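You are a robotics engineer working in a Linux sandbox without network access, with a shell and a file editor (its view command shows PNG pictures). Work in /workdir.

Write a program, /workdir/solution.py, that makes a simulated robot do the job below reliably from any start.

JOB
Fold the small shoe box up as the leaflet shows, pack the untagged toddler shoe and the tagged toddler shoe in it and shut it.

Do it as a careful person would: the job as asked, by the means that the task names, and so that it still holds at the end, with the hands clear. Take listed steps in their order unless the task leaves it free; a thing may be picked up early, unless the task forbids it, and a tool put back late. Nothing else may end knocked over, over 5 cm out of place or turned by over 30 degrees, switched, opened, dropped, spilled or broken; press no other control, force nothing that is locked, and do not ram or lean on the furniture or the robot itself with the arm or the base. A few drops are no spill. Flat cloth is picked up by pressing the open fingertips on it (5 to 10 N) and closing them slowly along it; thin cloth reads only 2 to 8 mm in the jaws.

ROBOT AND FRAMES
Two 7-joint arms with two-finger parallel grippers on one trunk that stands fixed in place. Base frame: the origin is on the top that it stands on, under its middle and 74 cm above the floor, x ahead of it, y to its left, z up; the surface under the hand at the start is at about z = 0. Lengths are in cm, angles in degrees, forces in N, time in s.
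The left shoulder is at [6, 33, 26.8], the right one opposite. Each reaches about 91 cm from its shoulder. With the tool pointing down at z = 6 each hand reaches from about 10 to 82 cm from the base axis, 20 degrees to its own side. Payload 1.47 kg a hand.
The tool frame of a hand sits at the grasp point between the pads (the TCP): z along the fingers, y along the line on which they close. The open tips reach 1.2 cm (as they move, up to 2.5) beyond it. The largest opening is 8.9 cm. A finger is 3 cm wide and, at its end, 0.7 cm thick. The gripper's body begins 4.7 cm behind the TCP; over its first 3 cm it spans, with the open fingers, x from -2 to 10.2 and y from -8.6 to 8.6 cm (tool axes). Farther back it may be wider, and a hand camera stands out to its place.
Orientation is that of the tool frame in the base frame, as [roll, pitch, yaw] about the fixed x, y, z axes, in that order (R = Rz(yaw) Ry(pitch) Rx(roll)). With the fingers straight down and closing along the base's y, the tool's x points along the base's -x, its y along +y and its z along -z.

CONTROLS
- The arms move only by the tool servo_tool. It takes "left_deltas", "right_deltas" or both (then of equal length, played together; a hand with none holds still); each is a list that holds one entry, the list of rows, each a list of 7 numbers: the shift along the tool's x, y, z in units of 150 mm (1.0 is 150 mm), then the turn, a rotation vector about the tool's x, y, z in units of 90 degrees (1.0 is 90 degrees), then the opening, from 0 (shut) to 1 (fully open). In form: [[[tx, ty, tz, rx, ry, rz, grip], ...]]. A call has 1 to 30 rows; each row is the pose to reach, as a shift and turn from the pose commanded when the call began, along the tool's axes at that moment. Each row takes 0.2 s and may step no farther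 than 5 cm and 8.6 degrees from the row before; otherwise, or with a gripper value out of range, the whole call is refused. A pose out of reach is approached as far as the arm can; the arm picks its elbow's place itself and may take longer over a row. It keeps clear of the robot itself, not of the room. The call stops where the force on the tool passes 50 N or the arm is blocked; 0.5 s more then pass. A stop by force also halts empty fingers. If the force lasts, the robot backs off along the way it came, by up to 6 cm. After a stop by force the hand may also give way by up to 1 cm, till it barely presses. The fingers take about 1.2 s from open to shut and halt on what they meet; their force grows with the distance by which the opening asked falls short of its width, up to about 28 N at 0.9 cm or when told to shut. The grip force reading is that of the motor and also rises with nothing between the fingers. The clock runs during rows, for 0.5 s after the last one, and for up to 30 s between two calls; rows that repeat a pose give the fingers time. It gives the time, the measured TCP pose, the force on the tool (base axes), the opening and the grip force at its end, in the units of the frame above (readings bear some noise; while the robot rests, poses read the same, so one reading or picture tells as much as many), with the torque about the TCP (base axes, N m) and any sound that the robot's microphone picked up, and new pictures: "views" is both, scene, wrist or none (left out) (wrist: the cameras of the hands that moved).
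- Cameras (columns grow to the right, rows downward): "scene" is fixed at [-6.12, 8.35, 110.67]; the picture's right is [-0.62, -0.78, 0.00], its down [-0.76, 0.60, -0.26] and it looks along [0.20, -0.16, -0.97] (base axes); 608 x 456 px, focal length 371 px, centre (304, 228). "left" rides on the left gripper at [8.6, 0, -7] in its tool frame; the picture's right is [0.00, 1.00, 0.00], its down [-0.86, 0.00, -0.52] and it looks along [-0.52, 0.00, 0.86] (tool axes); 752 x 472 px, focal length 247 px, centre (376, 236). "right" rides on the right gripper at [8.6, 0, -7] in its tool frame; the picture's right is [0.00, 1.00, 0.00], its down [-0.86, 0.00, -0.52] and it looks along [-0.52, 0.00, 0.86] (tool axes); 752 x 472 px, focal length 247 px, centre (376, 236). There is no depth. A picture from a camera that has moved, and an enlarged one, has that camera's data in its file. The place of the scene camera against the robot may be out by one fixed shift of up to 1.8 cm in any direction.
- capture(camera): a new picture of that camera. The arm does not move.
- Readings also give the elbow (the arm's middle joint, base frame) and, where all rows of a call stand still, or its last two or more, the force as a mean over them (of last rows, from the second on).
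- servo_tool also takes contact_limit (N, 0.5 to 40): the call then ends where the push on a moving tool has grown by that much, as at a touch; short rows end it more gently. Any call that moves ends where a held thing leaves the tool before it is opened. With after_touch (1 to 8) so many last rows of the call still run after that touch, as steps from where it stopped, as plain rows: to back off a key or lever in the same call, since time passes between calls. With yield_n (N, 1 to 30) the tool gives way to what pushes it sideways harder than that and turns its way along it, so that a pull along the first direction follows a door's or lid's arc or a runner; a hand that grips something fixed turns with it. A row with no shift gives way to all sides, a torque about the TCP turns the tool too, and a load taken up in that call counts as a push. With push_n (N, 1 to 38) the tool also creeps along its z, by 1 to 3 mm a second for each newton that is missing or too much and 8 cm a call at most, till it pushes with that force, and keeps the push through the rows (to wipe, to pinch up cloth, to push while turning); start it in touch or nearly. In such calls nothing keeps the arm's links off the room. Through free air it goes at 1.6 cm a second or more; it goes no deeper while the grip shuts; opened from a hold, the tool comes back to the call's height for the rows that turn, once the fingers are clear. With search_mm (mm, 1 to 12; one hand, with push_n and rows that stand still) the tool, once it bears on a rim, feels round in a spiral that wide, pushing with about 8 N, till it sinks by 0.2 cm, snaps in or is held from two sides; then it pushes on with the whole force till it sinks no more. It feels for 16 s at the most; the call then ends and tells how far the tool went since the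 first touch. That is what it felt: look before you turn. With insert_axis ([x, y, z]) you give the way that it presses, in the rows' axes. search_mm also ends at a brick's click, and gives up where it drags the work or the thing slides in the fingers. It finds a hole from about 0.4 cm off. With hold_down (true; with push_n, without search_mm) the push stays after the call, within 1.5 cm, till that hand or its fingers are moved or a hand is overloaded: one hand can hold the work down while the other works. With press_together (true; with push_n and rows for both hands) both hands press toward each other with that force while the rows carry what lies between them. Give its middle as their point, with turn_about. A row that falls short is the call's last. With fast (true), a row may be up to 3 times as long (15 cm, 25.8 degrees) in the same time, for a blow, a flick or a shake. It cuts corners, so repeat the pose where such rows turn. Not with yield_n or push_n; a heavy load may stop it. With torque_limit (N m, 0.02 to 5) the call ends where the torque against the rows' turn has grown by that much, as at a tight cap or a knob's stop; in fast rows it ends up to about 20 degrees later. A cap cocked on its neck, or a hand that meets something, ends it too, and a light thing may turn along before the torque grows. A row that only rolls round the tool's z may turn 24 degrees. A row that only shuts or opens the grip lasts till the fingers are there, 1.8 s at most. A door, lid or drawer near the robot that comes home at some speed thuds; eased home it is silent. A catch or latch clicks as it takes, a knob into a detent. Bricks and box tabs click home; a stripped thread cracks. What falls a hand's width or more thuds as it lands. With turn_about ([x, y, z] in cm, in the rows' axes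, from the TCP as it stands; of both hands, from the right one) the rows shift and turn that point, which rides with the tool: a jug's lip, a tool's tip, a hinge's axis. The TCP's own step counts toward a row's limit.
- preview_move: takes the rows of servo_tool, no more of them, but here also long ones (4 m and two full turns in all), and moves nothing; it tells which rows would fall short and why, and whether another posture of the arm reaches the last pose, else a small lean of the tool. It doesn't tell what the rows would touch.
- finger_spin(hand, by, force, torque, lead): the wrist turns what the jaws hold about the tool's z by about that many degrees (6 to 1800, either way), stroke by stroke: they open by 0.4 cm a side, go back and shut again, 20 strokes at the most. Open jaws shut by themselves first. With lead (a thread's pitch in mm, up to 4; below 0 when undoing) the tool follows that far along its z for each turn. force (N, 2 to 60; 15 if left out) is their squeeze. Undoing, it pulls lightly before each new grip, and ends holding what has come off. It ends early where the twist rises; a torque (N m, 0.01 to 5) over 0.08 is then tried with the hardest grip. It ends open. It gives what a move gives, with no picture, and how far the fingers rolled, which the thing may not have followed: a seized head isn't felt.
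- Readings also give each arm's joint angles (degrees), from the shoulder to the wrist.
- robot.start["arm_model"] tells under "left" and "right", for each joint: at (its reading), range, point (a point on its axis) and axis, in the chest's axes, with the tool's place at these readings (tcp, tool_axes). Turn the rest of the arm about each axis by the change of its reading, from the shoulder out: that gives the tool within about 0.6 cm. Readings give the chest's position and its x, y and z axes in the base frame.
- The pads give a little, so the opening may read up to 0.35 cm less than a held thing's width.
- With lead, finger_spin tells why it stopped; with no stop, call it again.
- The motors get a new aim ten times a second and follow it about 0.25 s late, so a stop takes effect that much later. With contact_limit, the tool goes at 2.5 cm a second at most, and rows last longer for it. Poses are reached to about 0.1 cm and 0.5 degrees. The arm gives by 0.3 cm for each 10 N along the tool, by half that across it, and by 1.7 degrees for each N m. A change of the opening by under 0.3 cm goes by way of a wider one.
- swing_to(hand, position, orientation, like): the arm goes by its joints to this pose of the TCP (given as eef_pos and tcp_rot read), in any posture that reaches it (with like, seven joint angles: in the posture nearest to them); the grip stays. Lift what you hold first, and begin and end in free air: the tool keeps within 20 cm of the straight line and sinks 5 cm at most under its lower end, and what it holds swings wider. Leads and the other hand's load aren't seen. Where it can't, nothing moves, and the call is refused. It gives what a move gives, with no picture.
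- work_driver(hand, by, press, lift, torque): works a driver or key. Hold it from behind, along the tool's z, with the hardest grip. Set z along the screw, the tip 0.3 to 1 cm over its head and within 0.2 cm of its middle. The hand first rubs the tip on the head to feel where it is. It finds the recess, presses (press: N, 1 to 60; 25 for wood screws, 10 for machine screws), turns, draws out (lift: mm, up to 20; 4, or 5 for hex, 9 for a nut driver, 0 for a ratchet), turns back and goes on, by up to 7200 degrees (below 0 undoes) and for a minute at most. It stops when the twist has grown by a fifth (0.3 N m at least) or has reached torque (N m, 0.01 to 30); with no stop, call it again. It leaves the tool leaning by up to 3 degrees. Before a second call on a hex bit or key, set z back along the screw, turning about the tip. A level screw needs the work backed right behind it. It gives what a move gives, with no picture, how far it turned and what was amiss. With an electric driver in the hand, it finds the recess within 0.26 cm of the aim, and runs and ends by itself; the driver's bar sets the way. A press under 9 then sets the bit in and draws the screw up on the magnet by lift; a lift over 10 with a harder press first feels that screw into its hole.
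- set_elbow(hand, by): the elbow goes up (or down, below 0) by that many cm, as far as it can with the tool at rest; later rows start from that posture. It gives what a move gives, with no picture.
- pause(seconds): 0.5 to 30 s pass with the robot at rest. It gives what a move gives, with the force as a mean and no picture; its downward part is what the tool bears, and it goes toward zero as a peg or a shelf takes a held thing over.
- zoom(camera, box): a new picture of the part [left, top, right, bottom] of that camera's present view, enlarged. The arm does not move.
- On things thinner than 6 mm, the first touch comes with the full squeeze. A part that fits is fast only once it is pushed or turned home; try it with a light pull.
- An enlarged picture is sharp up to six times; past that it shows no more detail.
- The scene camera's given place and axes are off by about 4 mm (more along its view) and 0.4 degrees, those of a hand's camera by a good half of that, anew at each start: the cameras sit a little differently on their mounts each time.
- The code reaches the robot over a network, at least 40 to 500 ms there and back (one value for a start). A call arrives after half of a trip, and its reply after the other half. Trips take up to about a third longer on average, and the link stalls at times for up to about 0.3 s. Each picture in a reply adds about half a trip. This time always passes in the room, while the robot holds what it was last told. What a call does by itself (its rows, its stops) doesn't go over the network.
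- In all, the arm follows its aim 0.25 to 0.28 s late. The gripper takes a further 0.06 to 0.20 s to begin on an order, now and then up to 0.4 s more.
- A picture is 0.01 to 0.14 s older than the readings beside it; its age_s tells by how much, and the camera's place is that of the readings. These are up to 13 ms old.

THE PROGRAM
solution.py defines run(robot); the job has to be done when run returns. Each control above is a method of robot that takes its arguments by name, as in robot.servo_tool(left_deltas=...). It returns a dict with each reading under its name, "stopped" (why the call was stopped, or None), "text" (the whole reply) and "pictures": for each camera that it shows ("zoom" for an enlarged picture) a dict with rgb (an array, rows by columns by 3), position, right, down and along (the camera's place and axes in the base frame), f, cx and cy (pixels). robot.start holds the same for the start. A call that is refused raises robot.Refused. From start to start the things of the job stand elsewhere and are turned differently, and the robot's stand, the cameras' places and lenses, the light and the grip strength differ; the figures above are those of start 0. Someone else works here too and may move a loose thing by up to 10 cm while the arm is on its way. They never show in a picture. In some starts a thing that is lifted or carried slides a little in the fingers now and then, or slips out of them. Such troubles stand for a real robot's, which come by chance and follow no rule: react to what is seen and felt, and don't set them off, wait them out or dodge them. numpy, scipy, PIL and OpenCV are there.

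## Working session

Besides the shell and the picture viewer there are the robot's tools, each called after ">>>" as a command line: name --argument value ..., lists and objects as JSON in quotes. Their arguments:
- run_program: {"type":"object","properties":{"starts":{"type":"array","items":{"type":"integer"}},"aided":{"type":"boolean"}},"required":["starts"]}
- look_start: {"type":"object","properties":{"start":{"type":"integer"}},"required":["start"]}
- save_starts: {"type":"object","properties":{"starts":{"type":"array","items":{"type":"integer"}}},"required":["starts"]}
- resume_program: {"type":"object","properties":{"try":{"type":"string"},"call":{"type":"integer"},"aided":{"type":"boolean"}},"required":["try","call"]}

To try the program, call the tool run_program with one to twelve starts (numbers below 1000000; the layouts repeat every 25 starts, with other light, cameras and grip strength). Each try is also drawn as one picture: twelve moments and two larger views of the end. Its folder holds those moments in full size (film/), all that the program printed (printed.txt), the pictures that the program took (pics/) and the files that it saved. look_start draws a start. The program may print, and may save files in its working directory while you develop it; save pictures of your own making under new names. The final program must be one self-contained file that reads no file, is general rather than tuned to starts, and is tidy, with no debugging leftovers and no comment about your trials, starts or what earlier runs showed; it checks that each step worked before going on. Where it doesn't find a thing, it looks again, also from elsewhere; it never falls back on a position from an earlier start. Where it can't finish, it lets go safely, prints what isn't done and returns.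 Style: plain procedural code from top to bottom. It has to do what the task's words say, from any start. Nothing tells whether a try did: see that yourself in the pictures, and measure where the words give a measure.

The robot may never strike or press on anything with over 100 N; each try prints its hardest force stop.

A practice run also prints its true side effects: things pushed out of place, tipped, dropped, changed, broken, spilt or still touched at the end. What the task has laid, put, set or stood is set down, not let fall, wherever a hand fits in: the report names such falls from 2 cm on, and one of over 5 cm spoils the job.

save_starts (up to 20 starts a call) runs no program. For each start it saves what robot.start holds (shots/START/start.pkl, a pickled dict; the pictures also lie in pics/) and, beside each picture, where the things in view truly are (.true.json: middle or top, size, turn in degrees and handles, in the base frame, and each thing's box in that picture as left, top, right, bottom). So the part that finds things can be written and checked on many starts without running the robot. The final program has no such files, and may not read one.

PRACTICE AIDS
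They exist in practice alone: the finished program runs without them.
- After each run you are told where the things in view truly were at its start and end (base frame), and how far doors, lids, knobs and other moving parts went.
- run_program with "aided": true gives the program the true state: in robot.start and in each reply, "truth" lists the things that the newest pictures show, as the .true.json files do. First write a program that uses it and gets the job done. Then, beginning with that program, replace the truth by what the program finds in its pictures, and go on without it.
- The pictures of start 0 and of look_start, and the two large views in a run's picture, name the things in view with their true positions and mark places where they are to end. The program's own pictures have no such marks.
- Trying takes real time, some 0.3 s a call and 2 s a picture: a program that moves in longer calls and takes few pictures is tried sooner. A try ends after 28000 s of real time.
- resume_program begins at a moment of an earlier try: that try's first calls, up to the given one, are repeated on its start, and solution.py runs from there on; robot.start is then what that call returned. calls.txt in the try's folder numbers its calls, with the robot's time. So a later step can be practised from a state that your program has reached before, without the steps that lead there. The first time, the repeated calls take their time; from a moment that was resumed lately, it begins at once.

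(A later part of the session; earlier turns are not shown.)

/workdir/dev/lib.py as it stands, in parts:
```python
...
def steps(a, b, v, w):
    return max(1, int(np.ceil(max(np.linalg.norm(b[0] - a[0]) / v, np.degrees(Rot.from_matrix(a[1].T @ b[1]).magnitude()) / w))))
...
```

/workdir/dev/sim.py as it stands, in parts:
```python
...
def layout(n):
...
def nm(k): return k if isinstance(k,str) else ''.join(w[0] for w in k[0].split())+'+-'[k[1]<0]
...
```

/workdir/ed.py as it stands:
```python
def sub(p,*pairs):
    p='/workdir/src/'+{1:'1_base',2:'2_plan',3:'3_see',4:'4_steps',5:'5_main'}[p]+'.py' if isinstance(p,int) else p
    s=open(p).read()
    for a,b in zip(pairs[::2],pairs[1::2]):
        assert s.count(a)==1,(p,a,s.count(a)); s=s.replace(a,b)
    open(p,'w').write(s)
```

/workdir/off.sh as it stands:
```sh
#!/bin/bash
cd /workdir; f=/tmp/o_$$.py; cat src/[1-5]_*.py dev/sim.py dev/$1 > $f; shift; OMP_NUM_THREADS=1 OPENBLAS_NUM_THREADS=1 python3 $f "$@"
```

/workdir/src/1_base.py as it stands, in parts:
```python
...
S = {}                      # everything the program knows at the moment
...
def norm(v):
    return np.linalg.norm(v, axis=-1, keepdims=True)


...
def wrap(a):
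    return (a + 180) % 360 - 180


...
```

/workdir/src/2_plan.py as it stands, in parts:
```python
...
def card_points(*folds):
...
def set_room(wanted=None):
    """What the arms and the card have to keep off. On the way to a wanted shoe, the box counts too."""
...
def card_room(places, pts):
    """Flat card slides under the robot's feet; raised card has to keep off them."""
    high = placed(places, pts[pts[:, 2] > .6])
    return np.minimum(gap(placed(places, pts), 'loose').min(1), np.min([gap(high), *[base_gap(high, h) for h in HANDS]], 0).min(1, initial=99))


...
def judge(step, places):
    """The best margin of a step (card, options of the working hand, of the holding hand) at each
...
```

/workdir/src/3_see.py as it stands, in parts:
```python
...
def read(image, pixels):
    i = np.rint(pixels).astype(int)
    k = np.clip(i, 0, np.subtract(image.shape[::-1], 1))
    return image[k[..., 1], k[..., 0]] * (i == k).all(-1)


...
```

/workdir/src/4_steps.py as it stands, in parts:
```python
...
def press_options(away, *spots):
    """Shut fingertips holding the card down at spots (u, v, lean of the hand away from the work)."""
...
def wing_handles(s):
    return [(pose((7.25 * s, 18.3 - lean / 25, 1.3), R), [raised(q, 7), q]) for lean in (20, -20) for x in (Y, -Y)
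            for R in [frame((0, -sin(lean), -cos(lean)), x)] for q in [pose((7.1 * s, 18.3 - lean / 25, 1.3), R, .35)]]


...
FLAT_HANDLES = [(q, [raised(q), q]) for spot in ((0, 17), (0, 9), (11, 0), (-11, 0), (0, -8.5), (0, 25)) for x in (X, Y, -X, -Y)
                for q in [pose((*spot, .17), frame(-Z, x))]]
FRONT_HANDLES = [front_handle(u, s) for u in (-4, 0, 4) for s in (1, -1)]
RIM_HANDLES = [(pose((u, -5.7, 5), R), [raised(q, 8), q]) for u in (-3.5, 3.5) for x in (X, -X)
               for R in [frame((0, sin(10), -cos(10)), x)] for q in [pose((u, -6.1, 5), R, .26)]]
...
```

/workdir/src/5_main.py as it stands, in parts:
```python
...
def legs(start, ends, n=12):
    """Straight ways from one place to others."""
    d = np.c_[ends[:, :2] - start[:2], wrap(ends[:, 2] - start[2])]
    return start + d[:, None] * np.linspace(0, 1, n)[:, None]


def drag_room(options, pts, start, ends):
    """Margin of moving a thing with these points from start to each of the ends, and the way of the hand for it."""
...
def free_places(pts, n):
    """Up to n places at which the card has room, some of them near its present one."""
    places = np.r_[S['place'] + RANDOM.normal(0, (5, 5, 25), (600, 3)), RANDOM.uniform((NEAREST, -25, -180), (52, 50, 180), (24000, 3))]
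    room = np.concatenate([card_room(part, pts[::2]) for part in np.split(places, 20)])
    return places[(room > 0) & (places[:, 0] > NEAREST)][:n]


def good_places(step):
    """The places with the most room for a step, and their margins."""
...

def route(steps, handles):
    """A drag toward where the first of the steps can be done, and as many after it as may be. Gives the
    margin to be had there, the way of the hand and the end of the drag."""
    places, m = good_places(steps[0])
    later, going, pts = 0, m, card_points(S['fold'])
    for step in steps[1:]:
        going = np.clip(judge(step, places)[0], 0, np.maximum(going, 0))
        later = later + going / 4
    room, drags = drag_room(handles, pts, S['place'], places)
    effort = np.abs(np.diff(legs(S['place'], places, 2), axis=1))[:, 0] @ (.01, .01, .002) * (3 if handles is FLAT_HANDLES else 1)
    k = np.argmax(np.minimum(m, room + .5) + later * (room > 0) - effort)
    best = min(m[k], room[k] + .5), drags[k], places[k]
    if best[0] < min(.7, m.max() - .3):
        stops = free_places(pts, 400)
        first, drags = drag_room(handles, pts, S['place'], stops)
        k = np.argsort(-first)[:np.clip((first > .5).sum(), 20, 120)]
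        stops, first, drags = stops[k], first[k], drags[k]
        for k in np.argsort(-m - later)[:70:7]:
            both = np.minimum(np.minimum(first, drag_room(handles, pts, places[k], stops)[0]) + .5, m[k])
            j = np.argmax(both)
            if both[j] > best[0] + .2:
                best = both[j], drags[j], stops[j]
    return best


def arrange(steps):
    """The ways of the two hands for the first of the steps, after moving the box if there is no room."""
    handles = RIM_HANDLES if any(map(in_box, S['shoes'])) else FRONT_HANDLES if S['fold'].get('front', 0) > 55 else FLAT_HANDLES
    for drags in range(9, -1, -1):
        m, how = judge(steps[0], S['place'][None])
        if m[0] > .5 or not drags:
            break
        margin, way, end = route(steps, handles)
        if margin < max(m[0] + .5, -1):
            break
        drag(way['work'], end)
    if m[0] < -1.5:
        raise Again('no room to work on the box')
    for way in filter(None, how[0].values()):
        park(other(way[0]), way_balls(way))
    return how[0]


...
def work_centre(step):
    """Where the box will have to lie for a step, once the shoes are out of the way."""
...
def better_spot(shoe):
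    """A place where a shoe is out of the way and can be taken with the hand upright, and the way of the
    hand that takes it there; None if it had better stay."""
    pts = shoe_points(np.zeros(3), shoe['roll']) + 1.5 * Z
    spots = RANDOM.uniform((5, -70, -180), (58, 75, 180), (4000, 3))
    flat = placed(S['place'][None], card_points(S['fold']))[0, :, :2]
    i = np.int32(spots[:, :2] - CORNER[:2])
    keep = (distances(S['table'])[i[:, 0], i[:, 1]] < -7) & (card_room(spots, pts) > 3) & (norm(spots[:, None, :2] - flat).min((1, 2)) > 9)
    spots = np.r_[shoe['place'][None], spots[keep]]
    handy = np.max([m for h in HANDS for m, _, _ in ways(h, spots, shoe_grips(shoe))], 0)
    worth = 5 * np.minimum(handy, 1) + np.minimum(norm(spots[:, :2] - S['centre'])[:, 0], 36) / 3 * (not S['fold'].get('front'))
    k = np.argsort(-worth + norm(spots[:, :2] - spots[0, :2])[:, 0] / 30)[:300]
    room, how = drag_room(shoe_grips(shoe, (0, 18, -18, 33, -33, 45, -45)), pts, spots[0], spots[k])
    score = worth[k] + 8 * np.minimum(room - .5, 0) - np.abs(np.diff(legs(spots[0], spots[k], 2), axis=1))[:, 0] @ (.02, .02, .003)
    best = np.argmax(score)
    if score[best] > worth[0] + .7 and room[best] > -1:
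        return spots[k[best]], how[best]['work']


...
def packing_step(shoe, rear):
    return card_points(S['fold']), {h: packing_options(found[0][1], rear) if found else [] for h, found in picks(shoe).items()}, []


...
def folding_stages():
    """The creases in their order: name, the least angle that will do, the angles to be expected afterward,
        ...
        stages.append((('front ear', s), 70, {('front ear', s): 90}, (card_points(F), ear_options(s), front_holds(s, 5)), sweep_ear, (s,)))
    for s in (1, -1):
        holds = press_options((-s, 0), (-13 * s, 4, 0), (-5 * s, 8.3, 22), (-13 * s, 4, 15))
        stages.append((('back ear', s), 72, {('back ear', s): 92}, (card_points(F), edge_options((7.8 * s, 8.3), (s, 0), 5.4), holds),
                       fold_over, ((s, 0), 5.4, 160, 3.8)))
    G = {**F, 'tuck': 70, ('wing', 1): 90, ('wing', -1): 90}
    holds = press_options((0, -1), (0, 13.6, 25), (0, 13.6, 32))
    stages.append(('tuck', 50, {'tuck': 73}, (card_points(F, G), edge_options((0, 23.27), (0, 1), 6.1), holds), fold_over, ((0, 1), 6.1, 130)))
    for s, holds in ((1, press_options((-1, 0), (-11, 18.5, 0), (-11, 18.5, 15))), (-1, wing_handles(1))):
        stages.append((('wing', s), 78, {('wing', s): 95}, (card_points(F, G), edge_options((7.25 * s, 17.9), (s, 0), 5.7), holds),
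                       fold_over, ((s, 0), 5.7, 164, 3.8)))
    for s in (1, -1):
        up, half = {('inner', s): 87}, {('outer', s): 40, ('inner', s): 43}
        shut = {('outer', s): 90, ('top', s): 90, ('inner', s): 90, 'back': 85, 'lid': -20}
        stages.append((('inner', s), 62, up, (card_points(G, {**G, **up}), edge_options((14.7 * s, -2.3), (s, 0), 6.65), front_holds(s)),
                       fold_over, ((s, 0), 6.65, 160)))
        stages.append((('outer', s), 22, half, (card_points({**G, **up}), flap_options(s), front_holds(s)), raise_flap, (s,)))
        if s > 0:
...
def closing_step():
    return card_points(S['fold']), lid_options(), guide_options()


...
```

```bash
cd /workdir; cat > dev/s2.py <<'E'
for n in map(int,sys.argv[1:]):
    layout(n); S['shoes']=[]; set_room(); st=folding_stages(); print('L',n)
    F={'front':84}; G={**F,'tuck':70,('wing',1):90,('wing',-1):90}
    def show(name,step):
        P=free_places(step[0],4000); m=judge(step,P)[0]; g=P[m>.5]; print(' ',name,len(P),len(g),np.histogram(wrap(g[:,2]),np.arange(-180,181,30))[0],g[:4].round().astype(int).tolist())
    more=press_options((0,-1),(-11,18.5,35))+press_options((-.4,-.92),(-6,17.5,33))
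    for tag,I in (('flat',{}),('i+',{('inner',1):87}),('i-',{('inner',-1):87}),('both',{('inner',1):87,('inner',-1):87})):
        card=card_points({**F,**I},{**G,**I})
        show(tag+' w+',(card,st[6][3][1],st[6][3][2]+more)); show(tag+' w-',(card,*st[7][3][1:]))
    card=card_points(F,G)
    show('mirror w-',(card,st[7][3][1],press_options((1,0),(11,18.5,0),(11,18.5,15))+press_options((0,-1),(11,18.5,35))+press_options((.4,-.92),(6,17.5,33))))
    show('mirror w+',(card,st[6][3][1],wing_handles(-1)))
E
./off.sh s2.py 5
```

```text
L 5
  flat w+ 1963 8 [3 4 0 0 0 0 1 0 0 0 0 0] [[16, 11, -160], [34, 16, 23], [22, 34, -122], [13, 12, -141]]
  flat w- 1906 51 [30  7  0  5  0  0  0  0  0  0  1  8] [[18, 42, -153], [15, 41, -143], [26, 39, -173], [24, 41, -151]]
  i+ w+ 1968 16 [0 0 0 0 0 2 8 6 0 0 0 0] [[20, 1, -3], [41, 31, 54], [20, -2, 17], [40, 27, 54]]
  i+ w- 1922 13 [0 1 0 5 0 2 0 0 0 0 1 4] [[24, 28, -64], [23, 32, -72], [19, 17, -63], [23, 27, -68]]
  i- w+ 1711 35 [11 17  0  0  0  0  3  3  0  0  0  1] [[14, 12, -152], [38, 28, 49], [27, 46, -147], [26, 31, -173]]
  i- w- 1812 101 [68  4  1  4  0  0  0  0  0  2 12 10] [[30, 40, 178], [26, 49, -170], [22, 27, 141], [27, 46, -171]]
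  both w+ 1682 50 [ 3 11  1  0  0  0  4  9 20  2  0  0] [[40, 30, 59], [44, 30, 63], [44, 31, 72], [26, 48, -145]]
  both w- 1547 46 [ 7  2  0 13  0  0  0  0  6 11  0  7] [[26, 28, -65], [20, 32, -74], [42, 30, 97], [23, 28, -65]]
  mirror w- 1956 30 [3 0 5 3 1 1 0 0 0 7 8 2] [[22, 38, -161], [36, 41, 130], [15, -13, -28], [13, 6, 168]]
  mirror w+ 1951 6 [1 2 0 0 2 0 1 0 0 0 0 0] [[12, 10, -155], [18, 21, -45], [35, 18, 19], [24, 44, -132]]
```

```bash
cd /workdir; python3 - <<'E'
from ed import sub
p='/workdir/src/5_main.py'; s=open(p).read()
a=s.index('def route(steps, handles):'); b=s.index('    if m[0] < -1.5:')
s=s[:a]+'''def effort(start, ends):
    return norm(np.diff(legs(start, ends, 2), axis=1)[:, 0] * (1, 1, .3))[:, 0]


def route(steps, handles):
    """The stops of a way on which the box gets to where the first of the steps can be done, and as many
    after it as may be; and the margin that is to be had on it."""
    goals, m = good_places(steps[0])
    later, going, pts = 0, m, card_points(S['fold'])
    for step in steps[1:]:
        going = np.clip(judge(step, goals)[0], 0, np.maximum(going, 0))
        later = later + going / 4
    free = free_places(pts, 900)
    free = free[np.argsort(-np.minimum(card_room(free, pts), 3) - RANDOM.uniform(0, 1, len(free)))[:300]]
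    stops, n = np.r_[goals, free, S['place'][None]], len(goals)
    room, paths, novel, k = np.r_[np.full(len(stops) - 1, -99.), 3], [[]] * len(stops), 30, -1
    ahead = np.min([effort(goal, stops) for goal in goals[np.argsort(-m)[:20]]], 0)
    for attempt in range(30):
        ends = np.flatnonzero(room[:None if attempt else n] < min(room[k], .5) - .2)
        via = np.minimum(drag_room(handles, pts, stops[k], stops[ends])[0], room[k])
        for j, margin in zip(ends, via):
            if margin > room[j] + .2:
                room[j], paths[j] = margin, paths[k] + [stops[j]]
        worth = np.minimum(m, room[:n] + .5)
        if worth.max() > min(.7, m.max() - .3):
            break
        if attempt:
            novel = np.minimum(novel, effort(stops[k], stops))
            k = np.argmax(15 * np.minimum(room, .5) + novel - ahead / 3 - 99 * (novel < 2))
    k = np.argmax(worth + later * (room[:n] > 0) - effort(S['place'], goals) / (30 if handles is FLAT_HANDLES else 90))
    return worth[k], paths[k]


def arrange(steps):
    """The ways of the two hands for the first of the steps, after moving the box if there is no room."""
    handles = RIM_HANDLES if any(map(in_box, S['shoes'])) else FRONT_HANDLES if S['fold'].get('front', 0) > 55 else FLAT_HANDLES
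    for routes in range(8, -1, -1):
        m, how = judge(steps[0], S['place'][None])
        if m[0] > .4 or not routes:
            break
        margin, stops = route(steps, handles)
        if margin < m[0] + .5 and m[0] > -1.5:
            break
        for stop in stops:
            room, way = drag_room(handles, card_points(S['fold']), S['place'], stop[None])
            if room[0] < -1.5:
                break
            drag(way[0]['work'], stop)
'''+s[b:]
s=s.replace("""np.abs(np.diff(legs(spots[0], spots[k], 2), axis=1))[:, 0] @ (.02, .02, .003)""","effort(spots[0], spots[k]) / 50")
s=s.replace("""    for s, holds in ((1, press_options((-1, 0), (-11, 18.5, 0), (-11, 18.5, 15))), (-1, wing_handles(1))):
""","""    holds = press_options((-1, 0), (-11, 18.5, 0), (-11, 18.5, 15)) + press_options((0, -1), (-11, 18.5, 33))
    for s, holds in ((1, holds), (-1, wing_handles(1))):
""")
open(p,'w').write(s)
E
cat > dev/s3.py <<'E'
def aside(shoe):
    for _ in range(4):
        set_room(shoe); r=better_spot(shoe); set_room()
        if not r: return
        print(' {%s %d,%d>%d,%d L%d}'%(r[1][0][0],*shoe['place'][:2].round(),*r[0][:2].round(),np.degrees(np.arccos(-r[1][1][1][2,2]))),end=''); shoe['place']=r[0]; set_room()
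def drag(way,end):
    path=legs(S['place'],end[None])[0]; S['place']=end+RANDOM.normal(0,(.2,.2,.3)) if way[2][0][2] else path[0]+(path[-1]-path[0])*(.8,.8,.6); print('.',end='',flush=True); S['drags']=S.get('drags',0)+1
def dry(steps,name):
    try: arrange(steps)
    except Again: pass
    m=judge(steps[0],S['place'][None])[0][0]
    print(' %s'%name+(':%.1f@%d,%d,%d'%(m,*S['place']) if m<.3 else ''),end='',flush=True)
    if m<-1.5: raise Stuck
RANDOM=np.random.default_rng(int(sys.argv[1]))
for n in map(int,sys.argv[2:]):
  with suppress(Stuck):
    layout(n); st=folding_stages(); t=time.time(); S['centre']=work_centre(st[1][3]); print('L',n,end='')
    for shoe in S['shoes']: aside(shoe)
    for k,s in enumerate(st):
        dry([x[3] for x in st[k:k+3]],nm(s[0])); S['fold'].update(s[2])
    for k,shoe in enumerate(S['shoes']):
        aside(shoe)
        dry([packing_step(shoe,not k),*[packing_step(s,False) for s in S['shoes'][k+1:]],closing_step()],'pack'); shoe['lane']=3-5*k; set_room()
    dry([closing_step()],'shut')
  print(' | drags',S.get('drags'),'%.0fs'%(time.time()-t))
E
(./off.sh s3.py 1 5 6 3 2 > /tmp/a.txt 2>&1 &) ; ./off.sh s3.py 2 5 6 3 1 > /tmp/b.txt 2>&1; sleep 20; cat /tmp/a.txt /tmp/b.txt
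```

```text
L 5 {l 16,46>11,61 L45}.... front fe+. fe-. be+ be-. tuck. w+.. w-... i+ o+...... o+. i- o- o- pack pack. shut | drags 21 70s
L 6 {l 10,53>19,62 L18} {r 16,-16>23,-17 L33}.. front. fe+ fe- be+. be-. tuck. w+.. w-... i+ o+.... o+. i- o- o- pack pack. shut | drags 17 71s
L 3 {l 29,31>22,59 L18} {l 19,-9>20,-14 L0}.. front. fe+ fe-. be+ be-. tuck. w+... w-. i+ o+.... o+. i- o- o- pack pack. shut | drags 16 56s
L 2 {l 17,43>18,61 L33}.. front. fe+ fe- be+. be-. tuck. w+.... w-. i+ o+........ o+ i-. o- o- pack pack. shut | drags 21 51s
L 5 {l 16,46>13,63 L45}... front. fe+ fe-. be+ be-. tuck. w+:0.3@36,21,40..... w-..... i+ o+ o+:-99.0@31,36,-98 | drags 17 143s
L 6 {l 10,53>10,59 L18} {r 16,-16>21,-16 L33}.. front. fe+ fe-. be+ be-. tuck.. w+... w-. i+ o+... o+. i- o- o- pack pack. shut | drags 16 64s
L 3 {l 29,31>29,61 L0}. front. fe+ fe-. be+ be-. tuck. w+.. w-. i+ o+.. o+. i- o- o- pack pack. shut | drags 12 45s
L 1 {l 25,33>23,50 L18} {r 25,-43>22,-52 L33} front. fe+ fe-. be+ be- tuck w+ w-. i+ o+ o+ i- o-. o- pack pack. shut | drags 5 26s
```

```bash
cd /workdir && ls && wc -l src/*
```

```text
__pycache__
an1.py
b.sh
dev
ed.py
last.sh
lb.py
lg.py
m.png
mont.py
mv.py
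off.sh
ortho0.png
pic.py
pics
runs
sh.sh
shots
solution.py
src
start0
  159 src/1_base.py
  325 src/2_plan.py
  346 src/3_see.py
  373 src/4_steps.py
  386 src/5_main.py
 1589 total
```

```bash
cd /workdir && cat src/1_base.py
```

```text
"""Fold a shoe box from its flat blank, pack two toddler shoes in it and shut it.

The hand cameras map the table and follow the box by fitting a model of its panels. For each step the
program judges where the two arms have room, drags the box there if need be, makes the fold and looks
at the result.
"""
import re
from contextlib import suppress

import cv2
import numpy as np
from scipy.optimize import minimize
from scipy.spatial.transform import Rotation as Rot

S = {}                      # everything the program knows at the moment
HANDS = ('left', 'right')
TIP = 2.43                  # shut fingertips beyond the TCP
OPEN = 8.88
RANDOM = np.random.default_rng(1)


class Stuck(Exception):
    """The job cannot be carried on."""


    """A step went wrong: the hands let go, and it is tried anew."""


# ---------------------------------------------------------------- geometry

def A(*v):
    return np.array(v, float)


X, Y, Z = np.eye(3)


def cos(a):
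    return np.cos(np.radians(a))


def sin(a):
    return np.sin(np.radians(a))


def norm(v):
    return np.linalg.norm(v, axis=-1, keepdims=True)


def dot(a, b):
    return (a * b).sum(-1, keepdims=True)


def unit(v):
    return np.asarray(v, float) / (norm(v) + 1e-9)


def square(v, z):
    return unit(v - dot(v, z) * z)


def wrap(a):
    return (a + 180) % 360 - 180


def rot(axis, deg):
    return Rot.from_rotvec(np.radians(deg)[..., None] * unit(axis)).as_matrix()


def frame(z, x):
    z = unit(z)
    x = square(np.asarray(x, float), z)
    return np.column_stack([x, np.cross(z, x), z])


def turn(Ra, Rb):
    return Rot.from_matrix(Ra.T @ Rb).as_rotvec()


def tip(g):
    """How far the fingertips reach beyond the TCP at the opening g."""
    return -3.2 + np.sqrt(5.7 ** 2 - (g * OPEN / 2 - .85) ** 2)


# ---------------------------------------------------------------- robot calls

def other(h):
    return HANDS[h == 'left']


def measured(h):
    r = S['reply']
    return A(*r[h + '_eef_pos']), Rot.from_euler('xyz', r[h + '_tcp_rot'], degrees=True).as_matrix()


def joints(h):
    return A(*S['reply'][h + '_joint angles'])


def force(h):
    return A(*S['reply'].get(h + '_mean force', S['reply'][h + '_wrist_force']))


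def width(h):
    return S['reply'][h + '_width']


def call(name, **kw):
    r = getattr(S['robot'], name)(**kw)
    if 'left_eef_pos' in r:
        S['reply'] = r
        S['clicks'] += r.get('heard', '').count('click')
    return r


def go(h, *path, v=4., w=8., hold=0, sync=False, feel=False, **kw):
    """Lead a hand through poses (position, axes, opening; None keeps a value), v cm and w degrees a row.
    If it is held up, that gives False where it was to feel its way, and else ends the step."""
    rows, a = [], S[h]
    for goal in path:
        b = [old if new is None else new for old, new in zip(a, (*goal, None, None))]
        d = turn(a[1], b[1])
        n = int(max(np.linalg.norm(b[0] - a[0]) / v, np.degrees(np.linalg.norm(d)) / w)) + 1
        rows += [(a[0] + (b[0] - a[0]) * t, a[1] @ Rot.from_rotvec(d * t).as_matrix(), a[2] + (b[2] - a[2]) * t)
                 for t in np.arange(1, n + 1) / n]
        a = b
    rows += rows[-1:] * hold
    while rows:
        p0, R0, _ = S[h]
        deltas = [[*(R0.T @ (p - p0) / 15).tolist(), *(turn(R0, R) / (np.pi / 2)).tolist(), float(np.clip(g, 0, 1))]
                  for p, R, g in rows[:30]]
        try:
            r = call('servo_tool', views='none', **{h + '_deltas': [deltas]}, **kw)
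        except S['robot'].Refused as refusal:
            raise Again(str(refusal))
        why = r['stopped'] or ''
        if 'held thing left' in why and S['load'] != h:
            rows = rows[max(int(re.search(r'row (\d+)', why)[1]) - 2, 0):]
            S[h] = *measured(h), rows[0][2]
            continue
        S[h], rows = rows[:30][-1], rows[30:]
        if 'as far as the arm can' in r['text'] and norm(measured(h)[0] - S[h][0]) > 1.5:
            why = why or 'out of reach'
        if why or 'push_n' in kw or (sync and not rows):
            S[h] = *measured(h), S[h][2]
        if why and not feel:
            raise Again('the %s hand was held up: %s' % (h, why))
        if why:
            return False
    return True


def grip(h, g, hold=2):
    go(h, (None, None, g), hold=hold)


def lift(h, dz):
    go(h, (S[h][0] + dz * Z,), hold=1, sync=True, feel=True)
```

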